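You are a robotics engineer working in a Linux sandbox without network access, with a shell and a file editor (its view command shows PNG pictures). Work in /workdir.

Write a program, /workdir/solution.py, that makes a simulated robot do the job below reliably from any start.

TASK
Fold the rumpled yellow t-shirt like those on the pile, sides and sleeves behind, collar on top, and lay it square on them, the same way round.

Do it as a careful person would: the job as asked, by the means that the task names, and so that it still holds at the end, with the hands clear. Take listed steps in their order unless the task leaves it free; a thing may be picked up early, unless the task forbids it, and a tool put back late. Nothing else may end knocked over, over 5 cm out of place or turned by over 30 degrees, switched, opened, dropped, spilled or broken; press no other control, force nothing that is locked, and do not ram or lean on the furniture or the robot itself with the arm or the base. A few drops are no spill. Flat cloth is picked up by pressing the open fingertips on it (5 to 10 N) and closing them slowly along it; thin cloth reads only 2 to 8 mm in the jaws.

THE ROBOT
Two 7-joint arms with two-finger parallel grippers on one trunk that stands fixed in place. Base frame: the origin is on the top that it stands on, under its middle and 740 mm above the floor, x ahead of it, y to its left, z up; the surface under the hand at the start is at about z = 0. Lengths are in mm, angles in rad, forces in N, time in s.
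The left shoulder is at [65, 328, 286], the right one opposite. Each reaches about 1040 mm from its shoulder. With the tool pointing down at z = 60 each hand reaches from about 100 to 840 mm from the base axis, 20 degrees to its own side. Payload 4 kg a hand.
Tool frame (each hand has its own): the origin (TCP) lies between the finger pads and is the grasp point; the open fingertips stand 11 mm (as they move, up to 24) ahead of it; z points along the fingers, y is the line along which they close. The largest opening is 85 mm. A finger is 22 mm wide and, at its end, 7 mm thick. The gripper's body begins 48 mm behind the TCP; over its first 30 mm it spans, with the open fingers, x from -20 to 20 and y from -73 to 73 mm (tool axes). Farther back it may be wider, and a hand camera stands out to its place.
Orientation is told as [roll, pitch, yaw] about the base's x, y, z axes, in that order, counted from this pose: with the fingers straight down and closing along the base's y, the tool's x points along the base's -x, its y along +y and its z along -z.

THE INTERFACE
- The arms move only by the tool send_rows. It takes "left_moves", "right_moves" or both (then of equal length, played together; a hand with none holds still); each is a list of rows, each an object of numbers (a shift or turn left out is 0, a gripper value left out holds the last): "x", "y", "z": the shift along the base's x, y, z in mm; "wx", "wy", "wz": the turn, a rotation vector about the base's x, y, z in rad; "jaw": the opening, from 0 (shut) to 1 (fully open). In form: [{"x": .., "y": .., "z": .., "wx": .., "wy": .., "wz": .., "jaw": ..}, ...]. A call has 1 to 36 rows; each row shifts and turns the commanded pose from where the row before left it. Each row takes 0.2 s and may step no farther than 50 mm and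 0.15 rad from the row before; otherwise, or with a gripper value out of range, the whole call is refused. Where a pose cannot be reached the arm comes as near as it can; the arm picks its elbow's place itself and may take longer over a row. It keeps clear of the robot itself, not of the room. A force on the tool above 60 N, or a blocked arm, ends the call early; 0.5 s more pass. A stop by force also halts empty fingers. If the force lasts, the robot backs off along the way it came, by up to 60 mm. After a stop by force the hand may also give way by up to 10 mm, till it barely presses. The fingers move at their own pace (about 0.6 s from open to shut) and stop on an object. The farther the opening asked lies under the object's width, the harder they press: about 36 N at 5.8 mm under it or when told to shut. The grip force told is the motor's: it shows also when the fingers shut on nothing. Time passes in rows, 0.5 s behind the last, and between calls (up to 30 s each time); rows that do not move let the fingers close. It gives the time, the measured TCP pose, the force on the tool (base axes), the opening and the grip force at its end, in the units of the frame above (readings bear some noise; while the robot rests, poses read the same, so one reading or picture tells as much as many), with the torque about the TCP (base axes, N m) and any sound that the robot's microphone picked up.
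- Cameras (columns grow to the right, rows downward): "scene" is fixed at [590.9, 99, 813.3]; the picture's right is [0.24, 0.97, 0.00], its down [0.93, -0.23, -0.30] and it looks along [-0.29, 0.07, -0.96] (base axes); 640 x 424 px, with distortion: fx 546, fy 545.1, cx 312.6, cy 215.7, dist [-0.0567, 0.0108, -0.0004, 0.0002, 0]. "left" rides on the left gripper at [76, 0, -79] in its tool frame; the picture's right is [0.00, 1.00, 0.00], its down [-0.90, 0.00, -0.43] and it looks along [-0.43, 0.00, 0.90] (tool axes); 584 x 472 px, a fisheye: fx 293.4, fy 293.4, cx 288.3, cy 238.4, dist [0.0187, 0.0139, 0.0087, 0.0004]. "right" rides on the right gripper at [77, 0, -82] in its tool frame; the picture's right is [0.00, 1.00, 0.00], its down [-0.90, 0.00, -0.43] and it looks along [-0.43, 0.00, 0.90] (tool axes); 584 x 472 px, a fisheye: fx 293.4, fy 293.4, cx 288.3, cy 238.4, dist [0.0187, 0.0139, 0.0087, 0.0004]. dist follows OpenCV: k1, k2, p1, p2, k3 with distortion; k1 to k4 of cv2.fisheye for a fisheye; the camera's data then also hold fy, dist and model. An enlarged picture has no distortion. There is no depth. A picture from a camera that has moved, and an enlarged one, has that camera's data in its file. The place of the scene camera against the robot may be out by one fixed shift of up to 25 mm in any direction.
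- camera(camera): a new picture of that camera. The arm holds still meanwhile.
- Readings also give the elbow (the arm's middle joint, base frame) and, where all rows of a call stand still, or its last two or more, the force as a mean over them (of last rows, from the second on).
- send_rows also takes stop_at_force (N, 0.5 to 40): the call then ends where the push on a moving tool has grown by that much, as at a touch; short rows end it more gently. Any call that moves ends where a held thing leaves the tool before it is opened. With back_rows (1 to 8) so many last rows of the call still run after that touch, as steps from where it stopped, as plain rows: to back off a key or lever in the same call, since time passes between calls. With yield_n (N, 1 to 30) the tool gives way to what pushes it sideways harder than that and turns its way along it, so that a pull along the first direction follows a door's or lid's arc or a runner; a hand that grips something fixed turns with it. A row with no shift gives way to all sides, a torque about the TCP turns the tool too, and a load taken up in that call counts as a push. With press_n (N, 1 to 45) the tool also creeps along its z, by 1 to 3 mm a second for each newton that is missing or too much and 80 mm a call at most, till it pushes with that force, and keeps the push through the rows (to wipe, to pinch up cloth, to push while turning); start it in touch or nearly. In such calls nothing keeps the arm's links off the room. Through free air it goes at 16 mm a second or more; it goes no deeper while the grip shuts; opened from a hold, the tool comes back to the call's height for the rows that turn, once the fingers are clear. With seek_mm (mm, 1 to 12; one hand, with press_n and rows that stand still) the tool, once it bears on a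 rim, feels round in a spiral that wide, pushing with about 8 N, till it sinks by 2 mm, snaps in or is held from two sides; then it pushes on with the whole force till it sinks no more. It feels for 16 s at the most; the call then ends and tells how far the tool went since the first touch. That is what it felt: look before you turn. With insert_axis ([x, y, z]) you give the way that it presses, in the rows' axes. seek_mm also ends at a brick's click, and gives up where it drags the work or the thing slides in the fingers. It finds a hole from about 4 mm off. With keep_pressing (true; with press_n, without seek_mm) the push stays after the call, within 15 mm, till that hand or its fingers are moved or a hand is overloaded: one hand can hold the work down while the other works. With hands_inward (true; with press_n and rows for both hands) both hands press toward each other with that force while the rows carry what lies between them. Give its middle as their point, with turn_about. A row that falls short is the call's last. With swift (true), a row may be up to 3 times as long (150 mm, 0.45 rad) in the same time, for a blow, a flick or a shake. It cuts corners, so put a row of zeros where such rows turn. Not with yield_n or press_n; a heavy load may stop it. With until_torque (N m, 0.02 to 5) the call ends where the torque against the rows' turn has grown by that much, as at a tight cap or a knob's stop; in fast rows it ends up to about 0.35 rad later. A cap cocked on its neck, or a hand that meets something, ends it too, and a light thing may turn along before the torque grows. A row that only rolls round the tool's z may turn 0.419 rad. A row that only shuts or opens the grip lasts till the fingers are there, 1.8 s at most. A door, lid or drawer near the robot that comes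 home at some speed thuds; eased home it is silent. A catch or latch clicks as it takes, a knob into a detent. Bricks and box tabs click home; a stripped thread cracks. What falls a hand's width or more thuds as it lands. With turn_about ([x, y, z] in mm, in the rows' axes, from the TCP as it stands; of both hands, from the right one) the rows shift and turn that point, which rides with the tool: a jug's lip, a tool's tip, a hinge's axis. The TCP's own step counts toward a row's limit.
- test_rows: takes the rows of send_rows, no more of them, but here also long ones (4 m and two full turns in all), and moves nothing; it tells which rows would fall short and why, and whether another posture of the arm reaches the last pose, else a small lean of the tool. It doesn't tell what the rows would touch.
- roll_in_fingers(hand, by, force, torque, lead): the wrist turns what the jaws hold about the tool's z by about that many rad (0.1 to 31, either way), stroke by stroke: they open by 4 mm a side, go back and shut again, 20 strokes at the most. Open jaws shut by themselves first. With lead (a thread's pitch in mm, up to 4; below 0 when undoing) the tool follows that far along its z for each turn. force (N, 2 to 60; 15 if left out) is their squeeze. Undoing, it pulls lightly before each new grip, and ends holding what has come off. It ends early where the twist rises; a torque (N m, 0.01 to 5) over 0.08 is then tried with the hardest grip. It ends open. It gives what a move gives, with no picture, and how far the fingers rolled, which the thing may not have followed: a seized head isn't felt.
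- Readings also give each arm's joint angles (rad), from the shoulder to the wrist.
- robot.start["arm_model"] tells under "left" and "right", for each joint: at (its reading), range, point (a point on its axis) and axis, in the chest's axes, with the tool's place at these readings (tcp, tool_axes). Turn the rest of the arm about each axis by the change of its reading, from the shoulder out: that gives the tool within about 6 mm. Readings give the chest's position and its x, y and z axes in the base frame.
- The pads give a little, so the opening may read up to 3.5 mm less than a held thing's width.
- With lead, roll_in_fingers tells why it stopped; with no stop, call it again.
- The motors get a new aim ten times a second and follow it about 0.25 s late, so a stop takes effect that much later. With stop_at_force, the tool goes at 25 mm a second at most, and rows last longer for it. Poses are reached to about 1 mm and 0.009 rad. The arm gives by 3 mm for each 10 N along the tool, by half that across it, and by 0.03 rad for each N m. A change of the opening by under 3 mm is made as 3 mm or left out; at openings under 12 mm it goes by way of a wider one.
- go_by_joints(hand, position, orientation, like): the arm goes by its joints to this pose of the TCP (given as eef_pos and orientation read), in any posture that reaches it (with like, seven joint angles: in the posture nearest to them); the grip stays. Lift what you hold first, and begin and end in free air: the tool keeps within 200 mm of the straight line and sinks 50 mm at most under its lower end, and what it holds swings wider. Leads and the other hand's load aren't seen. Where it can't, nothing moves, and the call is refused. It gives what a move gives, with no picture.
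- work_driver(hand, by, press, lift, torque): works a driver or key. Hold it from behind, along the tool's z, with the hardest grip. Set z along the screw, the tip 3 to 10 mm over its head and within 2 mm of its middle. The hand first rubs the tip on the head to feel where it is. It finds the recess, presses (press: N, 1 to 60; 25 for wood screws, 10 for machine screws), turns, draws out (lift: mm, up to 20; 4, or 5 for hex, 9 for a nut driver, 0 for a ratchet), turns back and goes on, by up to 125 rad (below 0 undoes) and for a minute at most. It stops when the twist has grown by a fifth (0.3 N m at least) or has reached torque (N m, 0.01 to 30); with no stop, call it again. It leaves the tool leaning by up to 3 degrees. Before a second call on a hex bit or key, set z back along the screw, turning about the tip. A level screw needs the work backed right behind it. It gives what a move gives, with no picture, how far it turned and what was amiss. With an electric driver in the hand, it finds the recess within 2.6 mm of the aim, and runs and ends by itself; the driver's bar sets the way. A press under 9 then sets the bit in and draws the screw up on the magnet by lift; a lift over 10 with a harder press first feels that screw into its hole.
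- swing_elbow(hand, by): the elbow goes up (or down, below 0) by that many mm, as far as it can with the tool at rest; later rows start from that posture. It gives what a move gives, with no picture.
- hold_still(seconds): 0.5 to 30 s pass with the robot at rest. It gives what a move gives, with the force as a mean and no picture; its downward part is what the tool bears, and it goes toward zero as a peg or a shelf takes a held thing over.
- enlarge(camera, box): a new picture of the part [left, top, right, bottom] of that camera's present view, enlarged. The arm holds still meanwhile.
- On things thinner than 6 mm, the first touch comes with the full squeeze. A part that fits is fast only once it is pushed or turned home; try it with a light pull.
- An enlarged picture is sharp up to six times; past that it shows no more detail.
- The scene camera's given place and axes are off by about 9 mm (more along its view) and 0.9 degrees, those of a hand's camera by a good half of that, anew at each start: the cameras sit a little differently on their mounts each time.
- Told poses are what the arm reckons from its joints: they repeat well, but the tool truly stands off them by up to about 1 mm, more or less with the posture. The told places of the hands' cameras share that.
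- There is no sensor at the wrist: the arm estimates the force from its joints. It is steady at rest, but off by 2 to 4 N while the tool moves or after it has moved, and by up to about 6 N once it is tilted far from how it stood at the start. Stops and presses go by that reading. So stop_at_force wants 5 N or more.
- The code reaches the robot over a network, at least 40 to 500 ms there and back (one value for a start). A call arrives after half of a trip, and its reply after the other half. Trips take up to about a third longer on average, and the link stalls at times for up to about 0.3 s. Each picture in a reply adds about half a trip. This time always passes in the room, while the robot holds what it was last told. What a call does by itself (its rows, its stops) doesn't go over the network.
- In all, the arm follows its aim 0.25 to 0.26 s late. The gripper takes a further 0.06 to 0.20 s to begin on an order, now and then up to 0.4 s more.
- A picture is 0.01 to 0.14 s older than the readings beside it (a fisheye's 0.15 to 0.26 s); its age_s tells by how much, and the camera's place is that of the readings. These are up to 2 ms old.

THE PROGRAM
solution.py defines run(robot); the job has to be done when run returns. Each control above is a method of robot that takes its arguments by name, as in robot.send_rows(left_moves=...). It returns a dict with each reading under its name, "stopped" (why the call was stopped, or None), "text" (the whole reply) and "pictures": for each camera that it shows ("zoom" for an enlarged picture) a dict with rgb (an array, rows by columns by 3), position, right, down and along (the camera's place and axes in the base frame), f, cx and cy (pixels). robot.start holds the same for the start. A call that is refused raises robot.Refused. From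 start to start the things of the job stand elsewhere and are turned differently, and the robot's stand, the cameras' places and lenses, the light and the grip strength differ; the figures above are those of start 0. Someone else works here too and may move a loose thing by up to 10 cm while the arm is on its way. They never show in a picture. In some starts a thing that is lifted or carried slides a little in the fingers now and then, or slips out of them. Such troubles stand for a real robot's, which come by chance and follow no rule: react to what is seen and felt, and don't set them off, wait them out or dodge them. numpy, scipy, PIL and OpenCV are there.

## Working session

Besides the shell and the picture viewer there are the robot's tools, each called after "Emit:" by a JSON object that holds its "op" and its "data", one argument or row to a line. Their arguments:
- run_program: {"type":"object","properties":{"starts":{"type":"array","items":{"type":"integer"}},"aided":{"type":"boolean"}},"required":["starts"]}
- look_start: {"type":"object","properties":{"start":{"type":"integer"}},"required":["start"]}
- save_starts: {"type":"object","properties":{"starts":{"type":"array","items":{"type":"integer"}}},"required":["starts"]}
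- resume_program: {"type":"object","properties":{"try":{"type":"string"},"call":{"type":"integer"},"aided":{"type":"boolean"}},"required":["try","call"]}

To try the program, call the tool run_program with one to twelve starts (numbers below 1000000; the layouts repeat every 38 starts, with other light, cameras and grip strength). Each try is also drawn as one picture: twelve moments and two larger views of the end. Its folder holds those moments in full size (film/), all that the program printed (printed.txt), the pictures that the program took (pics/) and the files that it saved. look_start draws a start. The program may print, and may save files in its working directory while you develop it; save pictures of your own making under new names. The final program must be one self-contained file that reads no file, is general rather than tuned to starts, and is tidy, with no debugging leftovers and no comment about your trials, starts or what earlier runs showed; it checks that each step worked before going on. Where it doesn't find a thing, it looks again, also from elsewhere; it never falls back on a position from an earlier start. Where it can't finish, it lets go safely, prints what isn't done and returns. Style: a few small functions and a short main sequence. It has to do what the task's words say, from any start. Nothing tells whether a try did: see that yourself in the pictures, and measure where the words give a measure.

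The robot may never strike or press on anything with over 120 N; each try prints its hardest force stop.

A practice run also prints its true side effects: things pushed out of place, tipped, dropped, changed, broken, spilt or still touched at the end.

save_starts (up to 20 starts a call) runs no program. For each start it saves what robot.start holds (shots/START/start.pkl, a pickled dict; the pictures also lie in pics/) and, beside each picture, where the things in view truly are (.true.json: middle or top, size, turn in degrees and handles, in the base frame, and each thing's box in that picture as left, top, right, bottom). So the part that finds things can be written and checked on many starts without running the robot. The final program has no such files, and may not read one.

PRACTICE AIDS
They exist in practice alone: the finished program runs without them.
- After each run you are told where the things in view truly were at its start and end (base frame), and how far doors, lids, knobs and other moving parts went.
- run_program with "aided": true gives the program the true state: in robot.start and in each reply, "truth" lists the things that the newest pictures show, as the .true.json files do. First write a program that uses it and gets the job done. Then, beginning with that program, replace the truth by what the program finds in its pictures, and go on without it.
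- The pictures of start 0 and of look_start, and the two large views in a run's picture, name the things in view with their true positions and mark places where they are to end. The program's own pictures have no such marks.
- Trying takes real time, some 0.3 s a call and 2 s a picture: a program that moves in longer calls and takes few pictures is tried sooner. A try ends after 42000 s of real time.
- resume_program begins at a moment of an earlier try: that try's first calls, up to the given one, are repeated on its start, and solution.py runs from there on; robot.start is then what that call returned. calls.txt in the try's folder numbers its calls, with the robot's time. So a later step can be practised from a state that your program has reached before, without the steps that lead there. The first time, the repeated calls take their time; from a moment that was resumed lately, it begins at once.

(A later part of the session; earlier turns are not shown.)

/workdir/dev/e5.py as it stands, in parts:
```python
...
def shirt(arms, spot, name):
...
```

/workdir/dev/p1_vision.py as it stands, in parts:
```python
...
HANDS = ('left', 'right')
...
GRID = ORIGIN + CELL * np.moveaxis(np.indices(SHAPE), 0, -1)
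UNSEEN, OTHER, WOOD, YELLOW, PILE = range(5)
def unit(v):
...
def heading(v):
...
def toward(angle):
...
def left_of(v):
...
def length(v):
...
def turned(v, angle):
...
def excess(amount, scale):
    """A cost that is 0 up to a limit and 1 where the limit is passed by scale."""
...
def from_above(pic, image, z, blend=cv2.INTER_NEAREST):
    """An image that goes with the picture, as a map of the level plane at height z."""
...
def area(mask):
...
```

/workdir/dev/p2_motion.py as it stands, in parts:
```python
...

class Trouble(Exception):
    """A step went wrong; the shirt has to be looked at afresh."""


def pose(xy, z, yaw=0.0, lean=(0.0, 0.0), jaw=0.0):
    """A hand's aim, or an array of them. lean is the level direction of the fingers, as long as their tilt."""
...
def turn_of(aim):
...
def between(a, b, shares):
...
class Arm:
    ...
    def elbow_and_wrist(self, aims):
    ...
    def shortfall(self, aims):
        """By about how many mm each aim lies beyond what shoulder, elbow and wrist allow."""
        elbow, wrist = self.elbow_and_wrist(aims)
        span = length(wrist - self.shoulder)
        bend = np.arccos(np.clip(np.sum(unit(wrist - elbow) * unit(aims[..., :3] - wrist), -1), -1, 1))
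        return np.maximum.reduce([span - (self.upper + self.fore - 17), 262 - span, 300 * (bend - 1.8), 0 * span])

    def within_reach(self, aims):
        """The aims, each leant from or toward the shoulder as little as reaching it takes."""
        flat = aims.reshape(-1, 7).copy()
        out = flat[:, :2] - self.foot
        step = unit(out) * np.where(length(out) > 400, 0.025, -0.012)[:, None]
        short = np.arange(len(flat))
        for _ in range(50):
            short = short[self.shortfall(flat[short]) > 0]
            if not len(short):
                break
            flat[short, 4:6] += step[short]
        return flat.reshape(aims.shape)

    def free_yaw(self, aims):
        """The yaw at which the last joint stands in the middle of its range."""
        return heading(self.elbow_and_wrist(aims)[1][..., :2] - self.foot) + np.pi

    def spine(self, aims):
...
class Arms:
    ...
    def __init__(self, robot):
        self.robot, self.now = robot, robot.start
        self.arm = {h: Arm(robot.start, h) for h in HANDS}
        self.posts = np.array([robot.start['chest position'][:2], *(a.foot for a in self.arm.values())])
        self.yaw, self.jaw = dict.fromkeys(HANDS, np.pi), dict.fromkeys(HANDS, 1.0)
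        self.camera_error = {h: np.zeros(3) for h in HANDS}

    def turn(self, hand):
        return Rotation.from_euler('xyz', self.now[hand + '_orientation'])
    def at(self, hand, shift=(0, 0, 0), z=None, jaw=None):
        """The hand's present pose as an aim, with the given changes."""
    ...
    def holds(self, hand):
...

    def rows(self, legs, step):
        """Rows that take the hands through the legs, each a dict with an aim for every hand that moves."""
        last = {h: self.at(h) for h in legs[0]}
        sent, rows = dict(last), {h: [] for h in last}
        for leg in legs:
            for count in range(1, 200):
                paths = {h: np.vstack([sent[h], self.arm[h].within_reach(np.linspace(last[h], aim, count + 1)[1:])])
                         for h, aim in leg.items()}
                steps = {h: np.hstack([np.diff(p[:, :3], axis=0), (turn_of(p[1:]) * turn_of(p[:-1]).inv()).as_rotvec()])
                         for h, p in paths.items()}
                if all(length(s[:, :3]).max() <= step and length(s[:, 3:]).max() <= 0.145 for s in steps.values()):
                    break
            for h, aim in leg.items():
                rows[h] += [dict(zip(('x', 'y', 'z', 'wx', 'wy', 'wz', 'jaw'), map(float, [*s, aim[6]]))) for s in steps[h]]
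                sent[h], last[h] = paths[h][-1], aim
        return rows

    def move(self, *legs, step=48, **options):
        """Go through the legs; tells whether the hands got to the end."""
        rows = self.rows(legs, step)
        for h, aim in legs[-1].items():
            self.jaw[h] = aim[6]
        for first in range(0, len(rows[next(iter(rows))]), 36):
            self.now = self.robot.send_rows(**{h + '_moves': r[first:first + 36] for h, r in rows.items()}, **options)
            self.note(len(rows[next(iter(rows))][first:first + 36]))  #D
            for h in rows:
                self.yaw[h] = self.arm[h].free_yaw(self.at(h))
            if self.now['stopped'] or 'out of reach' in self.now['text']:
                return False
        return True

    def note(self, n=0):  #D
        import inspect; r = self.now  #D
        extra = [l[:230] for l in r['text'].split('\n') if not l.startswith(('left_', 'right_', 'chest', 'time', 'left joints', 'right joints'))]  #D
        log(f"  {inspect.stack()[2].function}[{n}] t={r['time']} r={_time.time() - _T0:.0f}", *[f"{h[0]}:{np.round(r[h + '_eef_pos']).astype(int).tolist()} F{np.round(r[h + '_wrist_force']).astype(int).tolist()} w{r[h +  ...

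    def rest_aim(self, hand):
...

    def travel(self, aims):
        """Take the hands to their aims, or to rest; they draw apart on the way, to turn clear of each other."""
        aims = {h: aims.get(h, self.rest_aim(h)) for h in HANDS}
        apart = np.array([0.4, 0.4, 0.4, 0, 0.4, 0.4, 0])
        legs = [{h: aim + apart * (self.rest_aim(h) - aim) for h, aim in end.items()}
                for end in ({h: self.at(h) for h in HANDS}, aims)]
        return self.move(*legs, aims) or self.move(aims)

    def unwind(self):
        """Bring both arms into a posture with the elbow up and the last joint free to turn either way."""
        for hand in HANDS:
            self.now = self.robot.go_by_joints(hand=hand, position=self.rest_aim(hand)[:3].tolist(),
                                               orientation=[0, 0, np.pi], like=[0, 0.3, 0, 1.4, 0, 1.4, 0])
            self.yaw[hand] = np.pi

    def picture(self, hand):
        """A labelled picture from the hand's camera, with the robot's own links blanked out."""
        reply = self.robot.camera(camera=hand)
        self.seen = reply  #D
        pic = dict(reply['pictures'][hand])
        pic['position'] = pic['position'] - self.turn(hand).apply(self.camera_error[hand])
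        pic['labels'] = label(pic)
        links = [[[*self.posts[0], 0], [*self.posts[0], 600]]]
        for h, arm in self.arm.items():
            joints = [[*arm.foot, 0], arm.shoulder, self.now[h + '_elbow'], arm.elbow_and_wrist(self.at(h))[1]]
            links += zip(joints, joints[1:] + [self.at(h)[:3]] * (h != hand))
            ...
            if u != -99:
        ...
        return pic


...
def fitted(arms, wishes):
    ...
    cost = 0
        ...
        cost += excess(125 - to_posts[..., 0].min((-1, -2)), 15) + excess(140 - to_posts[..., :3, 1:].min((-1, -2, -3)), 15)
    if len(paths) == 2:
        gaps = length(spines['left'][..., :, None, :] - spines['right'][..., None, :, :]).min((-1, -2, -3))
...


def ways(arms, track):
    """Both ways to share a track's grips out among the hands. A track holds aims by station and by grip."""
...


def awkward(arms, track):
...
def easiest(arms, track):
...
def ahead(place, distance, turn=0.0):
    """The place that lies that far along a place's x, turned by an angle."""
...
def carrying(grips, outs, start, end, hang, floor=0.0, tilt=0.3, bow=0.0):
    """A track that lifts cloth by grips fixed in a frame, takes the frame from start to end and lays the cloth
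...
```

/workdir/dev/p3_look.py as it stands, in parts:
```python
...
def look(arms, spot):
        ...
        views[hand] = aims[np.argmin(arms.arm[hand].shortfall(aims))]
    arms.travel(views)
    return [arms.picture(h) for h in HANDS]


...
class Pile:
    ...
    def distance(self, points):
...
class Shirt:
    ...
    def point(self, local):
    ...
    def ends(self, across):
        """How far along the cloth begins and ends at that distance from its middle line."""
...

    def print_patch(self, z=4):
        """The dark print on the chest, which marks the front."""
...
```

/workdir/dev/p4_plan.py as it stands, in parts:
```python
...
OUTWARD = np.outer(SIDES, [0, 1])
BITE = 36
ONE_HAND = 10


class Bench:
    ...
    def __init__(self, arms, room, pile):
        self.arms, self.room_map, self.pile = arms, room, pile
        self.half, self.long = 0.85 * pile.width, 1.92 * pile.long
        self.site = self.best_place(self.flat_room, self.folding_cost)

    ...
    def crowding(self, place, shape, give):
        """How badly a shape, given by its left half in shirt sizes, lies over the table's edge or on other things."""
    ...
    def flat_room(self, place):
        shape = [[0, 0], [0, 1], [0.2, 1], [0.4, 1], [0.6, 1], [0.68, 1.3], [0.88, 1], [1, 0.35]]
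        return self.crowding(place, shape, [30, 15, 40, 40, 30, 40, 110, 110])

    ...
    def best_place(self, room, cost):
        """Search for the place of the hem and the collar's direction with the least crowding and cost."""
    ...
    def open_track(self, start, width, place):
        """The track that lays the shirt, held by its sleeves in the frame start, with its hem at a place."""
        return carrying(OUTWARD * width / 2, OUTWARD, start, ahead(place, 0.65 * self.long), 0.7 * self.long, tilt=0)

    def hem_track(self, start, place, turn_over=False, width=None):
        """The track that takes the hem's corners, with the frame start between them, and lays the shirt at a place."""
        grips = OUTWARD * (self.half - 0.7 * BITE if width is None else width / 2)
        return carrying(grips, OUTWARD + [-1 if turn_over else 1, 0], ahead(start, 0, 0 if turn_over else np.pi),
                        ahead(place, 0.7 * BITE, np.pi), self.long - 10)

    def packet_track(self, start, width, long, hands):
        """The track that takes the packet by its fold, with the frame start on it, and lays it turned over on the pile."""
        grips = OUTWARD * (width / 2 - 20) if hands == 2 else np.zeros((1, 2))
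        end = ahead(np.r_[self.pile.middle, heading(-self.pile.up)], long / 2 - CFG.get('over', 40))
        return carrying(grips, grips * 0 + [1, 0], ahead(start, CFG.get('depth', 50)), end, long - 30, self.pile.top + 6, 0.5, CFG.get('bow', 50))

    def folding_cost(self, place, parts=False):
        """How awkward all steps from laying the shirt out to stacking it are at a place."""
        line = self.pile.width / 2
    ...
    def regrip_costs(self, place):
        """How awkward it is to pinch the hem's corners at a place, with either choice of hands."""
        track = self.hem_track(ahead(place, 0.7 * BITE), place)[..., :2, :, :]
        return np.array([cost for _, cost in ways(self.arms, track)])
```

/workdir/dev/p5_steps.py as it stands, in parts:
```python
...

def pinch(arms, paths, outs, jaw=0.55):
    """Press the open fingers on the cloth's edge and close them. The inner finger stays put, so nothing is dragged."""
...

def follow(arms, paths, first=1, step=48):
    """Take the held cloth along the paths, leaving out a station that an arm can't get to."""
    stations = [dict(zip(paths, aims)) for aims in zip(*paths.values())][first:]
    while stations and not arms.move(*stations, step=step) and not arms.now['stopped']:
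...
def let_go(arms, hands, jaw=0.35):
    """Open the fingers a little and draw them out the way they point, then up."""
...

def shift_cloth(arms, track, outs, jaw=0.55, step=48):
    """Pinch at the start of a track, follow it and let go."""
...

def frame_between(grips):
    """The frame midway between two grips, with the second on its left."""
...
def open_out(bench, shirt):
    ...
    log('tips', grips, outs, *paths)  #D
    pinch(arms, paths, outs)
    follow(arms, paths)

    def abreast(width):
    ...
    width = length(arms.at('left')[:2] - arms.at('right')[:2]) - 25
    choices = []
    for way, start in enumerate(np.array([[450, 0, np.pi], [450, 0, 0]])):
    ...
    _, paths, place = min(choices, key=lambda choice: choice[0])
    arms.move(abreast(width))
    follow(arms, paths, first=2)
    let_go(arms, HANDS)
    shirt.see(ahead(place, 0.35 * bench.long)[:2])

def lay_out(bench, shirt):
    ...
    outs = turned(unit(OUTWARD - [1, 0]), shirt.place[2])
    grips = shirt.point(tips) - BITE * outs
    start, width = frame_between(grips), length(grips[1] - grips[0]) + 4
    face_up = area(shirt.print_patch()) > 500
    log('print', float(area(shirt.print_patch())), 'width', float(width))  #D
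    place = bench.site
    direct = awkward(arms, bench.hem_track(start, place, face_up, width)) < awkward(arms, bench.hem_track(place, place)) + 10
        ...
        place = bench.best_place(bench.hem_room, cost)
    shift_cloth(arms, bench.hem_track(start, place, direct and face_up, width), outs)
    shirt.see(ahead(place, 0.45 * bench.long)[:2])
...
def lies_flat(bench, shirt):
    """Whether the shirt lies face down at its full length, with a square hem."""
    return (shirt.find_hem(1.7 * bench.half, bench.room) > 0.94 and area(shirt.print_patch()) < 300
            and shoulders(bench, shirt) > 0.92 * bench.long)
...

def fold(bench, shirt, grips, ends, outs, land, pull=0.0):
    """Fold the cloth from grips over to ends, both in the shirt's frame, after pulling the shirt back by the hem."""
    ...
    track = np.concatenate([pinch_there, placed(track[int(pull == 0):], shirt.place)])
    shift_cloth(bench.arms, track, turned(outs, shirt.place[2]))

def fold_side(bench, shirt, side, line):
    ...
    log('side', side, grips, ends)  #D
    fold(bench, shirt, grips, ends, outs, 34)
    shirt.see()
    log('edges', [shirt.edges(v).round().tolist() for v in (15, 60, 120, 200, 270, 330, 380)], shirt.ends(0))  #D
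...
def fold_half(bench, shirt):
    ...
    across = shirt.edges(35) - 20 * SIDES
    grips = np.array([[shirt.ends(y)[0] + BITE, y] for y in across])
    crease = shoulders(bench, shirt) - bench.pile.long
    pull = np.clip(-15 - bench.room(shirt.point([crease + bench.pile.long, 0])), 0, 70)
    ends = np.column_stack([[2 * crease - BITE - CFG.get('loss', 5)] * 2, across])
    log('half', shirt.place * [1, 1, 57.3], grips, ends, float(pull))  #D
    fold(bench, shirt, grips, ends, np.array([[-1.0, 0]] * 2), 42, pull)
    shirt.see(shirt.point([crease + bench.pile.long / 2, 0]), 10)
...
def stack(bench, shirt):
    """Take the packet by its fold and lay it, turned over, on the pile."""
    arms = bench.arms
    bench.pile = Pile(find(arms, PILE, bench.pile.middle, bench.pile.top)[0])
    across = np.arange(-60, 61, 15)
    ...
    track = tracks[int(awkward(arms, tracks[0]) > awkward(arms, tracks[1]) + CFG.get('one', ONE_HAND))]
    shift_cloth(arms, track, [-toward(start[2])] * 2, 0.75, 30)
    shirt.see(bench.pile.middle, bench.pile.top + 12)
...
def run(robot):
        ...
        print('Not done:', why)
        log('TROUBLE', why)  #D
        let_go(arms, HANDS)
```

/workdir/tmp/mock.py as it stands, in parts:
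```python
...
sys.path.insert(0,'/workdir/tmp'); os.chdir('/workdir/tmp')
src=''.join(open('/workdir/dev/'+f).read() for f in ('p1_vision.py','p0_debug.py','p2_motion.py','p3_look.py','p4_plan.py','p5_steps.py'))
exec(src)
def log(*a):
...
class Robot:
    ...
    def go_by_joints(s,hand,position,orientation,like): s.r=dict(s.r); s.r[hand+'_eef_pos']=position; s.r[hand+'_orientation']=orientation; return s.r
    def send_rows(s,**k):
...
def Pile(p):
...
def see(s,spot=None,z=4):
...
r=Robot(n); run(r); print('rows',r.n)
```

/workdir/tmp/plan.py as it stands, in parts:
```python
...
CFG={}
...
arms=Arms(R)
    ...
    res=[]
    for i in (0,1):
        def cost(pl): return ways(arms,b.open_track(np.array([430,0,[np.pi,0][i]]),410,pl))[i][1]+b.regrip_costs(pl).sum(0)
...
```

View /workdir/tmp/v.png

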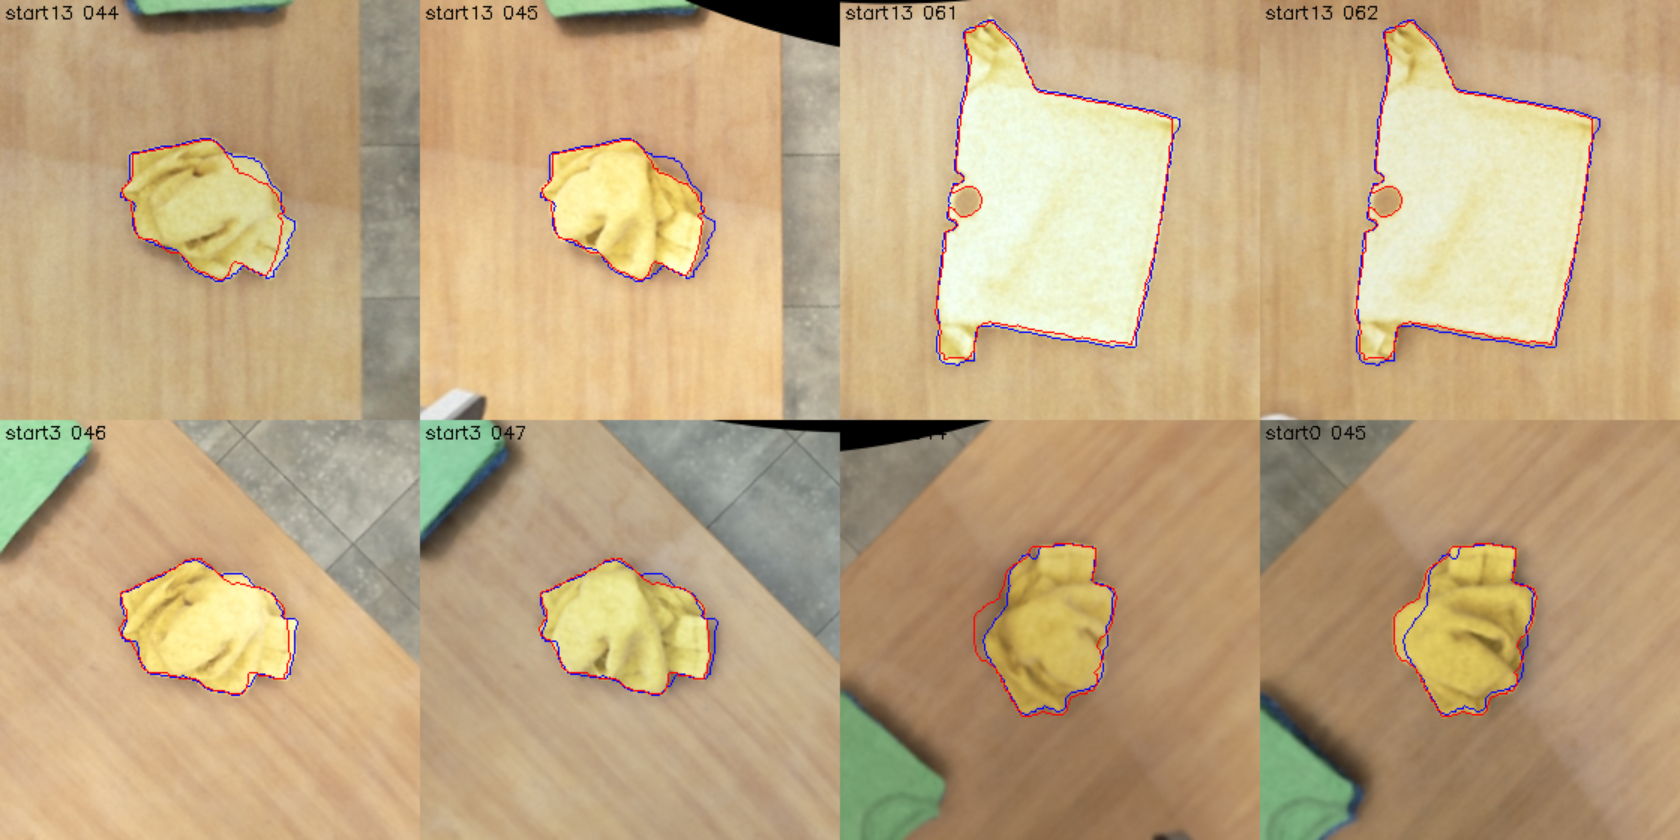

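```bash
cd /workdir/dev; cp -r ../dev ../tmp/dev_009; python3 - <<'E'
def sub(f,a,b,new):
    s=open(f).read(); i=s.index(a); j=s.index(b,i) if b else len(s); open(f,'w').write(s[:i]+new+s[j:])
def rep(f,a,b):
    s=open(f).read(); assert s.count(a)==1,(f,a,s.count(a)); open(f,'w').write(s.replace(a,b))
sub('p2_motion.py','    def within_reach','    def free_yaw','''    def within_reach(self, aims):
        """The aims, each leant from or toward the shoulder as little as reaching it takes."""
        flat = aims.reshape(-1, 7).copy()
        cramped = length(self.elbow_and_wrist(flat)[1] - self.shoulder) < LEAST_SPAN
        step = pose([0, 0], 0, lean=unit(flat[:, :2] - self.foot) * np.where(cramped, -0.015, 0.025)[:, None])
        short = self.shortfall(flat)
        leaning = np.flatnonzero(short > 0)
        while len(leaning):
            less = self.shortfall(flat[leaning] + step[leaning])
            gain = less < short[leaning] - 0.3
            leaning, less = leaning[gain], less[gain]
            flat[leaning] += step[leaning]
            short[leaning] = less
            leaning = leaning[less > 0]
        return flat.reshape(aims.shape)

''')
rep('p2_motion.py',"262 - span, 300 * (bend - 1.8), 0 * span])","LEAST_SPAN - span, 300 * (bend - 1.8)])")
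rep('p2_motion.py',"class Trouble(Exception):","LEAST_SPAN = 262\n\n\nclass Trouble(Exception):")
sub('p2_motion.py','    def rows(','    def note','''    def rows(self, legs, step):
        """Rows that take the hands through the legs, each a dict with an aim for every hand that moves."""
        last = {h: self.at(h) for h in legs[0]}
        sent, rows = dict(last), {h: [] for h in last}
        for leg in legs:
            fine = np.array([[sent[h], *self.arm[h].within_reach(np.linspace(last[h], leg[h], 41)[1:])] for h in leg])
            change = np.diff(fine, axis=1)
            effort = np.maximum(length(change[..., :3]) / step, (abs(change[..., 3]) + length(change[..., 4:6])) / 0.145)
            done = np.r_[0, np.cumsum(effort.max(0) + 1e-6)]
            marks = np.linspace(0, done[-1], int(done[-1]) + 2)
            for h, path in zip(leg, fine):
                path = np.column_stack([np.interp(marks, done, column) for column in path.T])
                steps = np.hstack([np.diff(path[:, :3], axis=0), (turn_of(path[1:]) * turn_of(path[:-1]).inv()).as_rotvec()])
                rows[h] += [dict(zip(('x', 'y', 'z', 'wx', 'wy', 'wz', 'jaw'), map(float, [*s, leg[h][6]]))) for s in steps]
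                sent[h], last[h] = path[-1], leg[h]
        return rows

    def move(self, *legs, step=48, **options):
        """Go through the legs; tells whether the hands got to the end."""
        rows = self.rows(legs, step)
        for h, aim in legs[-1].items():
            self.jaw[h] = aim[6]
        for first in range(0, len(rows[next(iter(rows))]), 36):
            self.now = self.robot.send_rows(**{h + '_moves': r[first:first + 36] for h, r in rows.items()}, **options)
            self.note(len(rows[next(iter(rows))][first:first + 36]))  #D
            for h in rows:
                self.yaw[h] = self.arm[h].free_yaw(self.at(h))
            if self.now['stopped'] or 'out of reach' in self.now['text']:
                return False
        return True

''')
sub('p2_motion.py','    def travel(','    def picture','''    def travel(self, aims):
        """Take the hands to their aims, or to rest; they draw apart on the way, to turn clear of each other."""
        aims = {h: aims.get(h, self.rest_aim(h)) for h in HANDS}
        apart = np.array([0.4, 0.4, 0.4, 0, 0.4, 0.4, 0])
        legs = [{h: aim + apart * (self.rest_aim(h) - aim) for h, aim in end.items()}
                for end in ({h: self.at(h) for h in HANDS}, aims)]
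        return self.move(*legs, aims, aims, aims) or self.move(aims, aims, aims)

    def unwind(self):
        """Bring both arms into a posture with the elbow up and the last joint free to turn either way."""
        for hand in HANDS:
            self.now = self.robot.go_by_joints(hand=hand, position=self.rest_aim(hand)[:3].tolist(),
                                               orientation=[0, 0, np.pi], like=[0, 0.3, 0, 1.4, 0, 1.4, 0])
            self.yaw[hand] = np.pi

    def straighten(self):
        """Unwind the arms where an elbow has drifted to the side."""
        if max(abs(self.now[h + '_joint angles'][2]) for h in HANDS) > CFG.get('drift', 0.5):
            self.travel({})
            self.unwind()

''')
rep('p2_motion.py',"        self.camera_error = {h: np.zeros(3) for h in HANDS}\n","        self.camera_error = {h: np.zeros(3) for h in HANDS}\n        self.pile = None\n")
sub('p2_motion.py',"    if len(paths) == 2:","def ways(",'''        if arms.pile:
            way = between(path[..., :-1, :3], path[..., 1:, :3], [0, 0.5, 1])
            cost += excess(np.minimum(50 - arms.pile.distance(way[..., :2]), arms.pile.top + 25 - way[..., 2]).max((-1, -2)), 4)
    if len(paths) == 2:
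        gaps = length(spines['left'][..., :, None, :] - spines['right'][..., None, :, :]).min(-1)
        apart = length(paths['left'][..., :2] - paths['right'][..., :2])[..., None]
        cost += excess((np.clip(apart - 5, 130, 175) - gaps).max((-1, -2)), 14)
    return paths, cost


''')
rep('p3_look.py',"    arms.travel(views)\n","    arms.straighten()\n    arms.travel(views)\n")
sub('p3_look.py','    def print_patch',None,'''    def shows_print(self, z=4):
        """Whether the dark print on the chest, which marks the front, is to be seen."""
        local = turned(GRID - self.place[:2], -self.place[2])
        inside = ndimage.binary_erosion(ndimage.binary_closing(self.mask, iterations=12), iterations=2)
        inside &= (abs(local[..., 1]) < 70) & (abs(local[..., 0] - 270) < 90)
        pic = max(self.pics, key=lambda p: np.sum(from_above(p, p['labels'], z)[inside] == YELLOW))
        green = from_above(pic, pic['rgb'][..., 1].astype('f4'), z, cv2.INTER_LINEAR)
        dark = inside & (from_above(pic, pic['labels'], z) != YELLOW) & (green < 0.8 * np.median(green[self.mask]))
        log('print', float(area(dark)))  #D
        return area(dark) > 120
''')
rep('p4_plan.py',"BITE = 36\n","BITE = 36\nNIP = 14\n")
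rep('p4_plan.py',"        self.arms, self.room_map, self.pile = arms, room, pile\n","        self.arms, self.room_map, self.pile = arms, room, pile\n        arms.pile = pile\n")
rep('p4_plan.py',"[0.68, 1.3], [0.88, 1], [1, 0.35]]\n        return self.crowding(place, shape, [30, 15, 40, 40, 30, 40, 110, 110])","[0.68, 1.3], [0.88, 1], [1, 0.35]]\n        return self.crowding(place, shape, [30, 15, 40, 40, 25, 20, 70, 110])")
sub('p4_plan.py','    def hem_track','    def folding_cost','''    def hem_track(self, start, place, turn_over=False, width=None):
        """The track that takes the hem's corners, with the frame start between them, and lays the shirt at a place."""
        grips = OUTWARD * (self.half - 0.7 * NIP if width is None else width / 2)
        return carrying(grips, OUTWARD + [-1 if turn_over else 1, 0], ahead(start, 0, 0 if turn_over else np.pi),
                        ahead(place, 0.7 * NIP, np.pi), self.long - 6, tilt=CFG.get('tilt', 0))

    def packet_track(self, start, width, long, hands):
        """The track that takes the packet by its fold, with the frame start on it, and lays it turned over on the pile."""
        grips = OUTWARD * (width / 2 - 20) if hands == 2 else np.zeros((1, 2))
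        end = ahead(np.r_[self.pile.middle, heading(-self.pile.up)], long / 2 - CFG.get('over', 40))
        return carrying(grips, grips * 0 + [-1, 0], ahead(start, CFG.get('depth', 24)), end, long - 30, self.pile.top + 6,
                        CFG.get('lean', 0.55), CFG.get('bow', 50))

''')
rep('p4_plan.py',"ahead(place, 0.7 * BITE), place)","ahead(place, 0.7 * NIP), place)")
sub('p5_steps.py','def pinch(','def follow(','''def pinch(arms, paths, outs, jaw, steady):
    """Press the open fingers on the cloth's edge and close them. When steady, the inner finger stays put."""
    def opened(share, lift=0):
        aims = {}
        for (hand, path), out in zip(paths.items(), outs):
            closing = left_of(toward(path[0, 3]))
            slide = steady * 42 * jaw * share * closing * np.sign(closing @ out)
            aims[hand] = path[0] + [*slide, lift, 0, 0, 0, jaw * share]
        return aims
    if not (arms.travel(opened(1, 100)) and arms.move(opened(1))):
        raise Trouble('the hands did not get to the cloth')
    arms.move(*map(opened, (1, 0.75, 0.5, 0.25, 0)), press_n=7)
    if not all(map(arms.holds, paths)):
        raise Trouble('a pinch missed the cloth')


''')
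sub('p5_steps.py','def shift_cloth(','def frame_between','''def shift_cloth(arms, track, jaw=0.55, steady=True, step=48):
    """Pinch at the start of a track, follow it and let go."""
    paths = easiest(arms, track)
    log('track', __import__('inspect').stack()[1].function, float(awkward(arms, track)), *[f'{h}: {np.round(p[0], 2).tolist()} -> {np.round(p[-1], 2).tolist()}' for h, p in paths.items()])  #D
    pinch(arms, paths, toward(track[0, :, 3] - np.pi / 2), jaw, steady)
    follow(arms, paths, step=step)
    let_go(arms, paths, jaw - 0.2)


''')
rep('p5_steps.py',"    pinch(arms, paths, outs)\n","    pinch(arms, paths, outs, 0.55, True)\n")
sub('p5_steps.py',"    choices = []","    arms.move(abreast(width))",'''
    def laying(place):
        return ways(arms, bench.open_track(np.array([450, 0, 0]), width, place))[1]
    place = bench.best_place(bench.hem_room, lambda place: laying(place)[1] + bench.regrip_costs(place).sum(0))
    paths = laying(place)[0]
''')
rep('p5_steps.py',"shirt.point(tips) - BITE * outs","shirt.point(tips) - NIP * outs")
rep('p5_steps.py',"""    face_up = area(shirt.print_patch()) > 500
    log('print', float(area(shirt.print_patch())), 'width', float(width))  #D
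""","""    face_up = shirt.shows_print()
    log('width', float(width))  #D
""")
rep('p5_steps.py',"direct and face_up, width), outs)","direct and face_up, width), steady=False)")
rep('p5_steps.py',"area(shirt.print_patch()) < 300","not shirt.shows_print()")
rep('p5_steps.py',"    shift_cloth(bench.arms, track, turned(outs, shirt.place[2]))","    shift_cloth(bench.arms, track, steady=steady)")
rep('p5_steps.py',"land, pull=0.0):","land, pull=0.0, steady=True):")
rep('p5_steps.py',"    fold(bench, shirt, grips, ends, outs, 34)\n","    for which in CFG.get('seq', [[0, 1]]):\n        fold(bench, shirt, grips[which], ends[which], outs[which], 34)\n")
rep('p5_steps.py',"""    grips = np.array([[shirt.ends(y)[0] + BITE, y] for y in across])""","""    steady = CFG.get('hsteady', 1)
    grips = np.array([[shirt.ends(y)[0] + (BITE if steady else NIP), y] for y in across])""")
rep('p5_steps.py',"[[2 * crease - BITE - CFG.get('loss', 5)] * 2, across]","[[2 * crease - (BITE + CFG.get('loss', 5) if steady else 63)] * 2, across]")
rep('p5_steps.py',"42, pull)","42, pull, steady)")
rep('p5_steps.py',"shift_cloth(arms, track, [-toward(start[2])] * 2, 0.75, 30)","shift_cloth(arms, track, 0.75, CFG.get('psteady', 0), 30)")
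rep('p5_steps.py',"    bench.pile = Pile(","    bench.pile = arms.pile = Pile(")
rep('p5_steps.py',"""        let_go(arms, HANDS)
""" if False else """        log('TROUBLE', why)  #D
        let_go(arms, HANDS)
""","""        log('TROUBLE', why)  #D
        let_go(arms, [h for h in HANDS if arms.holds(h)] or HANDS)
        shirt.see()  #D
    except Exception:  #D
        log('CRASH', __import__('traceback').format_exc())  #D
""")
E
cd ../tmp; sed -i 's/^Shirt.print_patch=.*/Shirt.shows_print=lambda s,z=4: False/' mock.py
python3 - <<'E'
s=open('/workdir/tmp/plan.py').read()
s=s.replace("for i in (0,1):","for i in (1,):")
open('/workdir/tmp/plan.py','w').write(s)
E
time python3 plan.py
```

```text
13 (870, -200, 1) site [672. -97. 167.] room 0.0 [ 0.   0.   0.   0.6 10.8 32.4  0.8] | open [361.  74. -83.] 1.3 0.0 [0.1 0.3] t 2.3
24 (960, -190, 1) site [ 670. -115.  165.] room 0.0 [  0.    0.    0.    0.6  12.4 117.9   2.4] | open [363.  76. -83.] 1.3 0.0 [0.1 0.2] t 2.6
18 (470, 280, 46) site [192. 145. -40.] room 8.8 [3.4 0.  0.  3.6 5.8 5.8 0. ] | open [358.  81. -83.] 96.4 4.7 [0.1 0.3] t 1.8
2 (540, 280, 46) site [180. 102. -34.] room 4.1 [2.3 0.  0.  2.6 5.2 5.2 0. ] | open [357.  95. -81.] 11.1 1.0 [0.  0.4] t 1.9
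5 (540, 350, 46) site [227. 215. -40.] room 4.2 [1.  0.  0.  3.3 3.7 3.7 0. ] | open [357. 146. -74.] 4.4 1.6 [0.  1.6] t 2.0
20 (540, 200, 46) site [178.  47. -38.] room 2.5 [1.4 0.4 0.  2.9 6.3 6.3 0. ] | open [342.  46. -85.] 92.3 0.4 [0.1 0.2] t 1.7
37 (610, 350, 46) site [211. 194. -33.] room 1.1 [0.9 0.  0.  2.7 3.8 3.8 0. ] | open [356. 102. -80.] 2.5 0.9 [0.  0.4] t 2.0
14 (680, 280, 46) site [187. -33.  18.] room 0.0 [1.  0.  0.  0.6 4.2 4.2 0.5] | open [361.  74. -83.] 1.4 0.1 [0.1 0.3] t 2.0
21 (680, 420, 46) site [219. 182. -23.] room 1.5 [1.1 0.  0.3 2.1 5.9 5.9 0.3] | open [347. -12.  86.] 2.1 0.1 [0.1 0.1] t 2.2
27 (680, 200, 46) site [199.  25. -13.] room 0.0 [1.1 0.  0.  0.6 4.4 4.4 0.8] | open [359.  78. -83.] 1.3 0.0 [0.1 0.2] t 1.9
22 (750, 420, 46) site [228. 144. -20.] room 0.7 [1.2 0.  0.1 0.8 8.4 8.4 0.9] | open [357. -58.  84.] 1.4 0.0 [0.1 0.2] t 2.3
3 (800, 200, 46) site [212.  12.  -4.] room 0.0 [1.1 0.  0.  0.  7.2 7.2 2.6] | open [360.  76. -83.] 1.3 0.0 [0.1 0.2] t 2.1
12 (820, 280, 46) site [217. -14.   3.] room 0.0 [1.1 0.  0.  0.  9.3 9.3 2.4] | open [361.  77. -83.] 1.3 0.0 [0.1 0.2] t 2.3
10 (830, 280, 46) site [217. -14.   3.] room 0.0 [1.1 0.  0.  0.  9.9 9.9 2.7] | open [362.  74. -83.] 1.3 0.0 [0.1 0.2] t 2.4
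11 (290, 380, 91) site [145.   5. -16.] room 2.4 [ 2.6  0.2  0.   0.7 25.4 46.4 15.4] | open [329.  41. -89.] 3.3 0.7 [0.1 0.1] t 1.7
32 (340, 430, 91) site [170.  30. -19.] room 1.0 [1.3 0.  0.  0.8 9.  9.  0. ] | open [358. -74.  83.] 1.5 0.1 [0.1 0.2] t 1.7
8 (390, 380, 91) site [207.  -4.   0.] room 0.6 [1.1 0.  0.  0.  1.9 1.9 0. ] | open [360.  78. -83.] 1.3 0.0 [0.1 0.2] t 1.7
29 (440, 330, 91) site [212.  13.  -4.] room 0.0 [1.1 0.  0.  0.  1.5 1.5 0. ] | open [361.  75. -83.] 20.4 0.0 [0.1 0.2] t 1.9
9 (490, 380, 91) site [212.   2.  -1.] room 0.0 [1.1 0.  0.  0.  2.6 2.6 0. ] | open [360.  72. -83.] 1.3 0.0 [0.1 0.2] t 1.9
1 (540, 330, 91) site [213.  13.  -4.] room 0.0 [1.1 0.  0.  0.  2.1 2.1 0. ] | open [361.  71. -84.] 20.5 0.0 [0.1 0.2] t 1.9
4 (590, 380, 91) site [212.  12.  -4.] room 0.0 [1.1 0.  0.  0.  3.8 3.8 0.2] | open [359.  73. -83.] 1.4 0.0 [0.1 0.2] t 2.1
34 (590, 480, 91) site [212.  12.  -4.] room 0.0 [1.1 0.  0.  0.  7.  7.  0.2] | open [361.  74. -83.] 1.3 0.0 [0.1 0.3] t 2.1
28 (260, 430, 136) site [672. -97. 167.] room 0.0 [  0.    0.    0.    0.6  23.7 106.   13.7] | open [360.  77. -83.] 1.3 0.0 [0.1 0.2] t 1.8
0 (290, 400, 136) site [ 676.   95. -165.] room 0.0 [ 0.   0.   0.   0.6 11.4 85.4  1.4] | open [366.  70. -83.] 1.3 0.0 [0.1 0.3] t 1.8
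real	1m7.084s
user	1m4.792s
sys	0m0.677s
```

View /workdir/tmp/v.png

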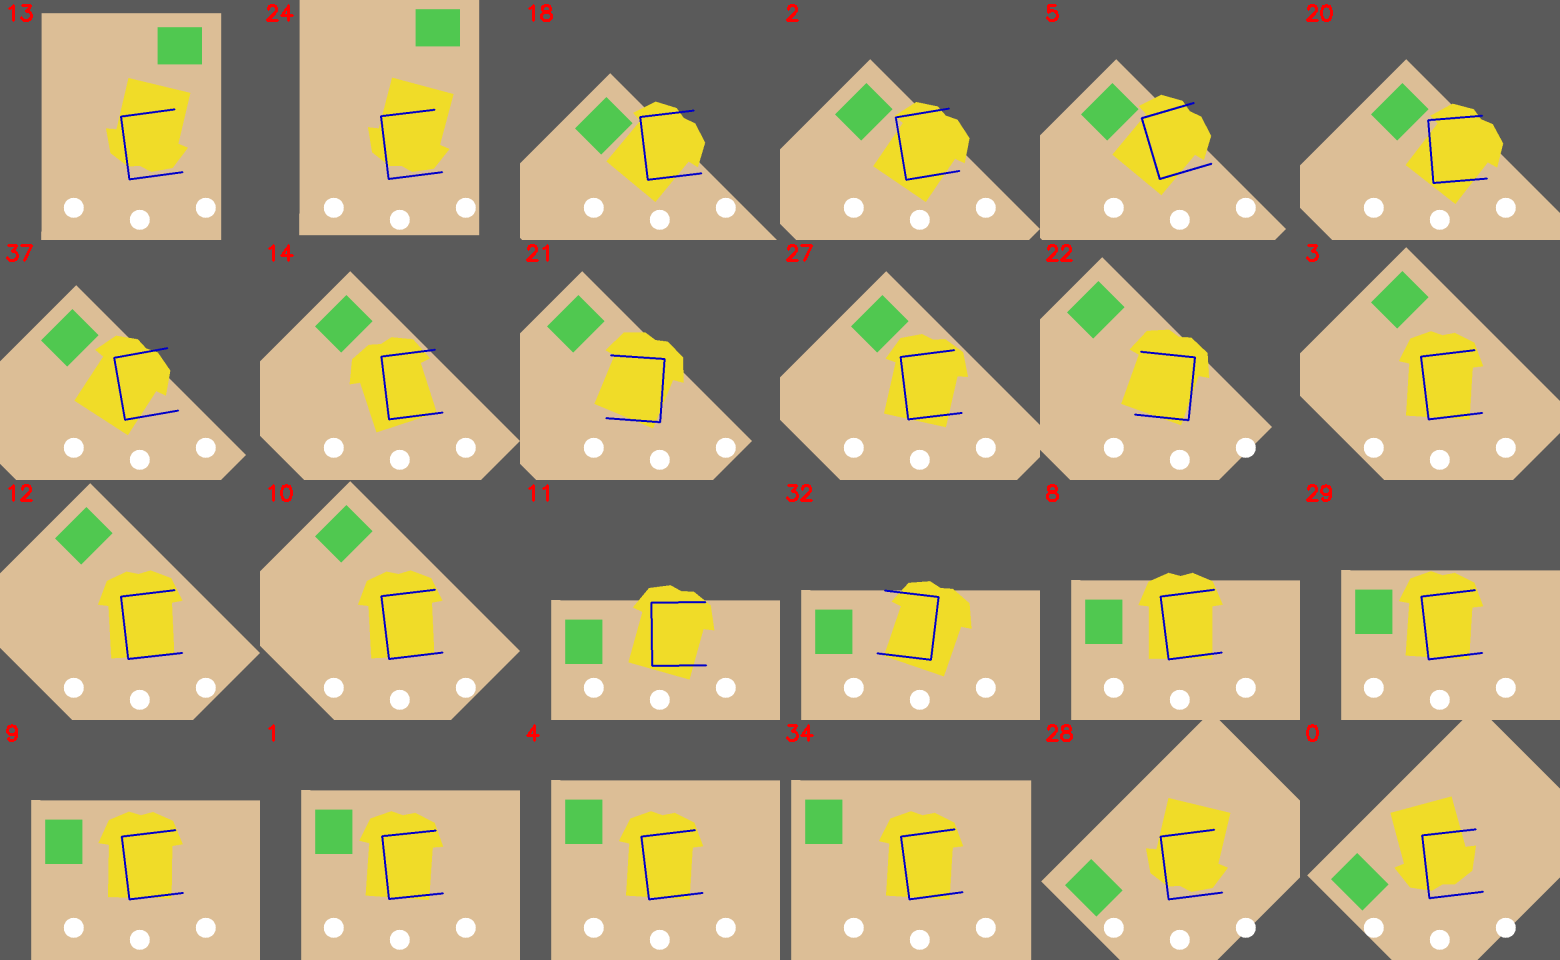

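```bash
cd /workdir/dev; python3 - <<'E'
def rep(f,a,b):
    s=open(f).read(); assert s.count(a)==1,(f,a,s.count(a)); open(f,'w').write(s.replace(a,b))
rep('p4_plan.py',"""        return carrying(OUTWARD * width / 2, OUTWARD, start, ahead(place, 0.65 * self.long), 0.7 * self.long, tilt=0)
""","""        track = carrying(OUTWARD * width / 2, OUTWARD, start, ahead(place, 0.65 * self.long), 0.7 * self.long, tilt=0)
        return track[..., 1:, :, :]
""")
rep('p5_steps.py',"follow(arms, paths, first=2)","follow(arms, paths)")
rep('p5_steps.py',"def follow(arms, paths, first=1, step=48):","def follow(arms, paths, step=48):")
rep('p5_steps.py',"zip(*paths.values())][first:]","zip(*paths.values())][1:]")
E
cd ../tmp; python3 plan.py 18,20,29,1 | cut -c1-200; python3 mock.py 1 2>&1 | cut -c1-330; python3 mock.py 0 2>&1 | grep -E "track|CRASH|rows|Trace|Error|TROU" | cut -c1-330
```

```text
18 (470, 280, 46) site [192. 145. -40.] room 8.8 [3.4 0.  0.  3.6 5.8 5.8 0. ] | open [358.  81. -83.] 6.2 4.7 [0.1 0.3] t 1.9
20 (540, 200, 46) site [178.  47. -38.] room 2.5 [1.4 0.4 0.  2.9 6.3 6.3 0. ] | open [342.  46. -85.] 2.1 0.4 [0.1 0.2] t 1.7
29 (440, 330, 91) site [212.  13.  -4.] room 0.0 [1.1 0.  0.  0.  1.5 1.5 0. ] | open [361.  75. -83.] 1.3 0.0 [0.1 0.2] t 1.8
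1 (540, 330, 91) site [213.  13.  -4.] room 0.0 [1.1 0.  0.  0.  2.1 2.1 0. ] | open [361.  71. -84.] 1.4 0.0 [0.1 0.2] t 1.9
cfg {}
place [212.73, 12.65, -3.9] room 0.0 total 3.18
costs [1.05, 0.0, 0.0, 0.0, 2.12, 2.12, 0.02]
hem 0 [0.0, 0.0, 0.0] [0.0, 0.0] 557.99
tips [[530.1, -149.63], [460.01, 5.63]] [[0.41, -0.91], [-0.44, 0.9]] right left
place [367.7, 71.56, -83.8] room 0.0 total 1.36
hem 1.0 [367.07, 71.97, -84.01] [-158.46, 157.82] 277.74
width 298.69
track lay_out 0.28 left: [516.05, 76.79, 29.0, 2.47, 0.0, -0.0, 0.0] -> [232.66, 160.98, 32.0, 3.86, -0.04, 0.04, 0.0] right: [219.24, 43.35, 29.0, 4.04, 0.0, -0.0, 0.0] -> [212.35, -137.02, 32.0, 5.43, -0.03, -0.04, 0.0]
hem 0.99 [209.2, 12.87, -4.5] [-157.8, 159.21] 430.15
flat [210.29, 12.17, -3.94] 158.63 [0.0, 415.11] 428.44
side -1 [[30.0, -128.21], [324.94, -159.96]] [[30.0, -64.79], [324.94, -33.04]]
track fold 0.0 left: [231.42, -117.81, 29.0, -0.07, -0.0, 0.0, 0.0] -> [235.77, -54.53, 34.0, -0.07, -0.03, -0.4, 0.0] right: [523.48, -169.72, 29.0, 3.26, -0.0, 0.0, 0.0] -> [532.19, -43.1, 34.0, 3.26, -0.03, -0.4, 0.0]
edges [[-93.0, 159.0], [-93.0, 159.0], [-92.0, 159.0], [-93.0, 158.0], [-92.0, 205.0], [-92.0, 195.0], [-92.0, 166.0]] [1.19, 415.03]
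side 1 [[30.0, 127.78], [323.51, 159.07]] [[30.0, 65.11], [323.51, 33.82]]
track fold 0.0 left: [249.62, 137.46, 29.0, 3.07, 0.0, 0.0, 0.0] -> [245.35, 74.93, 34.0, 3.07, 0.03, 0.4, 0.0] right: [544.58, 148.67, 29.0, 2.89, 0.0, 0.0, 0.0] -> [536.04, 23.72, 34.0, 2.89, 0.03, 0.4, 0.0]
edges [[-93.0, 93.0], [-92.0, 92.0], [-92.0, 93.0], [-93.0, 92.0], [-92.0, 93.0], [-92.0, 91.0], [-93.0, 92.0]] [0.5, 414.32]
half [211.07, 12.59, -4.03] [[36.77, -72.58], [35.89, 72.31]] [[370.56, -72.58], [370.56, 72.31]] 0.0
track fold 0.01 right: [242.66, -62.4, 29.0, 1.5, -0.0, 0.0, 0.0] -> [575.63, -85.83, 42.0, 1.5, -0.4, 0.03, 0.0] left: [251.96, 82.2, 29.0, 4.64, -0.0, 0.0, 0.0] -> [585.8, 58.71, 42.0, 4.64, -0.4, 0.03, 0.0]
packet [205.35, -93.15] [427.77, 92.96] [[206.0, 426.0], [206.0, 414.0], [206.0, 424.0]]
carry [2.119996313162618, 0.021249999999922844] 0.01
track stack 2.12 right: [434.95, -76.3, 29.0, 1.5, 0.0, 0.0, 0.0] -> [610.91, 257.23, 80.0, 1.57, -0.05, 0.53, 0.0] left: [445.95, 68.83, 29.0, 4.64, 0.0, 0.0, 0.0] -> [610.91, 402.77, 80.0, 4.71, -0.48, 0.01, 0.0]
end [-110.0, -92.0] [111.23, 92.0] fill 0.96
rows 1404
track lay_out 0.08 right: [510.44, 90.54, 29.0, 5.63, 0.0, -0.0, 0.0] -> [626.07, -250.55, 32.0, 3.68, 0.0, 0.0, 0.0] left: [215.84, 52.47, 29.0, 4.06, 0.0, -0.0, 0.0] -> [698.69, 37.49, 32.0, 2.11, 0.0, 0.0, 0.0]
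track fold 0.0 right: [673.37, 21.6, 29.0, 2.9, 0.0, 0.0, 0.0] -> [658.09, -39.52, 34.0, 2.9, 0.1, 0.39, 0.0] left: [396.22, 123.99, 29.0, 3.08, 0.0, 0.0, 0.0] -> [365.36, 0.57, 34.0, 3.08, 0.1, 0.39, 0.0]
track fold 0.1 right: [611.28, -226.76, 29.0, 2.9, 0.0, -0.0, 0.0] -> [626.69, -165.12, 34.0, 2.9, -0.1, -0.39, 0.0] left: [318.8, -184.58, 29.0, 2.72, 0.0, -0.0, 0.0] -> [348.77, -64.7, 34.0, 2.72, -0.1, -0.39, 0.0]
track fold 0.64 left: [654.23, -30.27, 29.0, 4.47, 0.0, 0.0, 0.0] -> [329.25, 51.65, 42.0, 4.47, 0.39, -0.1, 0.0] right: [618.34, -171.86, 29.0, 1.72, 0.0, 0.0, 0.0] -> [293.54, -89.99, 42.0, 1.72, 0.39, -0.1, 0.0]
track stack 1.37 left: [447.82, -53.56, 29.0, 4.46, 0.0, -0.0, 0.0] -> [340.05, 450.05, 80.0, 2.36, -0.39, -0.39, 0.0]
rows 1323
```

```bash
cd /workdir/dev; python3 - <<'E'
def rep(f,a,b):
    s=open(f).read(); assert s.count(a)==1,(f,a,s.count(a)); open(f,'w').write(s.replace(a,b))
rep('p2_motion.py',"""        cost += excess((np.clip(apart - 5, 130, 175) - gaps).max((-1, -2)), 14)
""","""        for wanted, scale in ((175, 14), (260, 90)):
            cost += excess((np.clip(apart - 5, 130, wanted) - gaps).max((-1, -2)), scale)
""")
E
cd ../tmp; python3 mock.py 1 2>&1 | grep -E "track|CRASH|rows|Trace|Error|TROU" | cut -c1-250; cd ../dev
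python3 mk.py "{1:{},7:dict(one=-99),9:dict(seq=[[1],[0]],one=-99,bow=30),17:dict(seq=[[0],[1]]),8:dict(tilt=.3,hsteady=0,psteady=1,depth=46),32:{},11:{},0:{},13:dict(hsteady=0),3:dict(one=-99,psteady=1,depth=50),37:{},2:{}}"; python3 -c "import ast;ast.parse(open('/workdir/solution.py').read())"
```

```text
track lay_out 0.76 left: [503.8, 30.9, 29.0, 2.47, 0.0, -0.0, 0.0] -> [222.91, 143.53, 32.0, 3.92, -0.02, 0.02, 0.0] right: [207.13, -2.9, 29.0, 4.04, 0.0, -0.0, 0.0] -> [219.71, -155.04, 32.0, 5.49, -0.05, -0.06, 0.0]
track fold 0.42 right: [236.7, -132.78, 29.0, 6.27, -0.0, 0.0, 0.0] -> [237.77, -72.53, 34.0, 6.27, -0.01, -0.4, 0.0] left: [530.91, -170.18, 29.0, 0.16, -0.0, 0.0, 0.0] -> [533.13, -45.63, 34.0, 0.16, -0.01, -0.4, 0.0]
track fold 0.43 left: [241.72, 121.33, 29.0, 3.12, 0.0, 0.0, 0.0] -> [240.66, 59.51, 34.0, 3.12, 0.01, 0.4, 0.0] right: [529.18, 150.1, 29.0, 2.97, 0.0, 0.0, 0.0] -> [526.97, 20.92, 34.0, 2.97, 0.01, 0.4, 0.0]
track fold 0.0 right: [245.91, -78.06, 29.0, 1.56, -0.0, 0.0, 0.0] -> [581.29, -81.89, 42.0, 1.56, -0.4, 0.0, 0.0] left: [247.92, 66.01, 29.0, 4.7, -0.0, 0.0, 0.0] -> [582.93, 62.18, 42.0, 4.7, -0.4, 0.0, 0.0]
track stack 2.12 right: [439.2, -82.1, 29.0, 1.55, 0.0, 0.0, 0.0] -> [610.87, 257.95, 80.0, 1.57, -0.05, 0.53, 0.0] left: [442.41, 61.96, 29.0, 4.69, 0.0, 0.0, 0.0] -> [610.87, 402.05, 80.0, 4.71, -0.48, 0.01, 0.0]
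rows 1408
```

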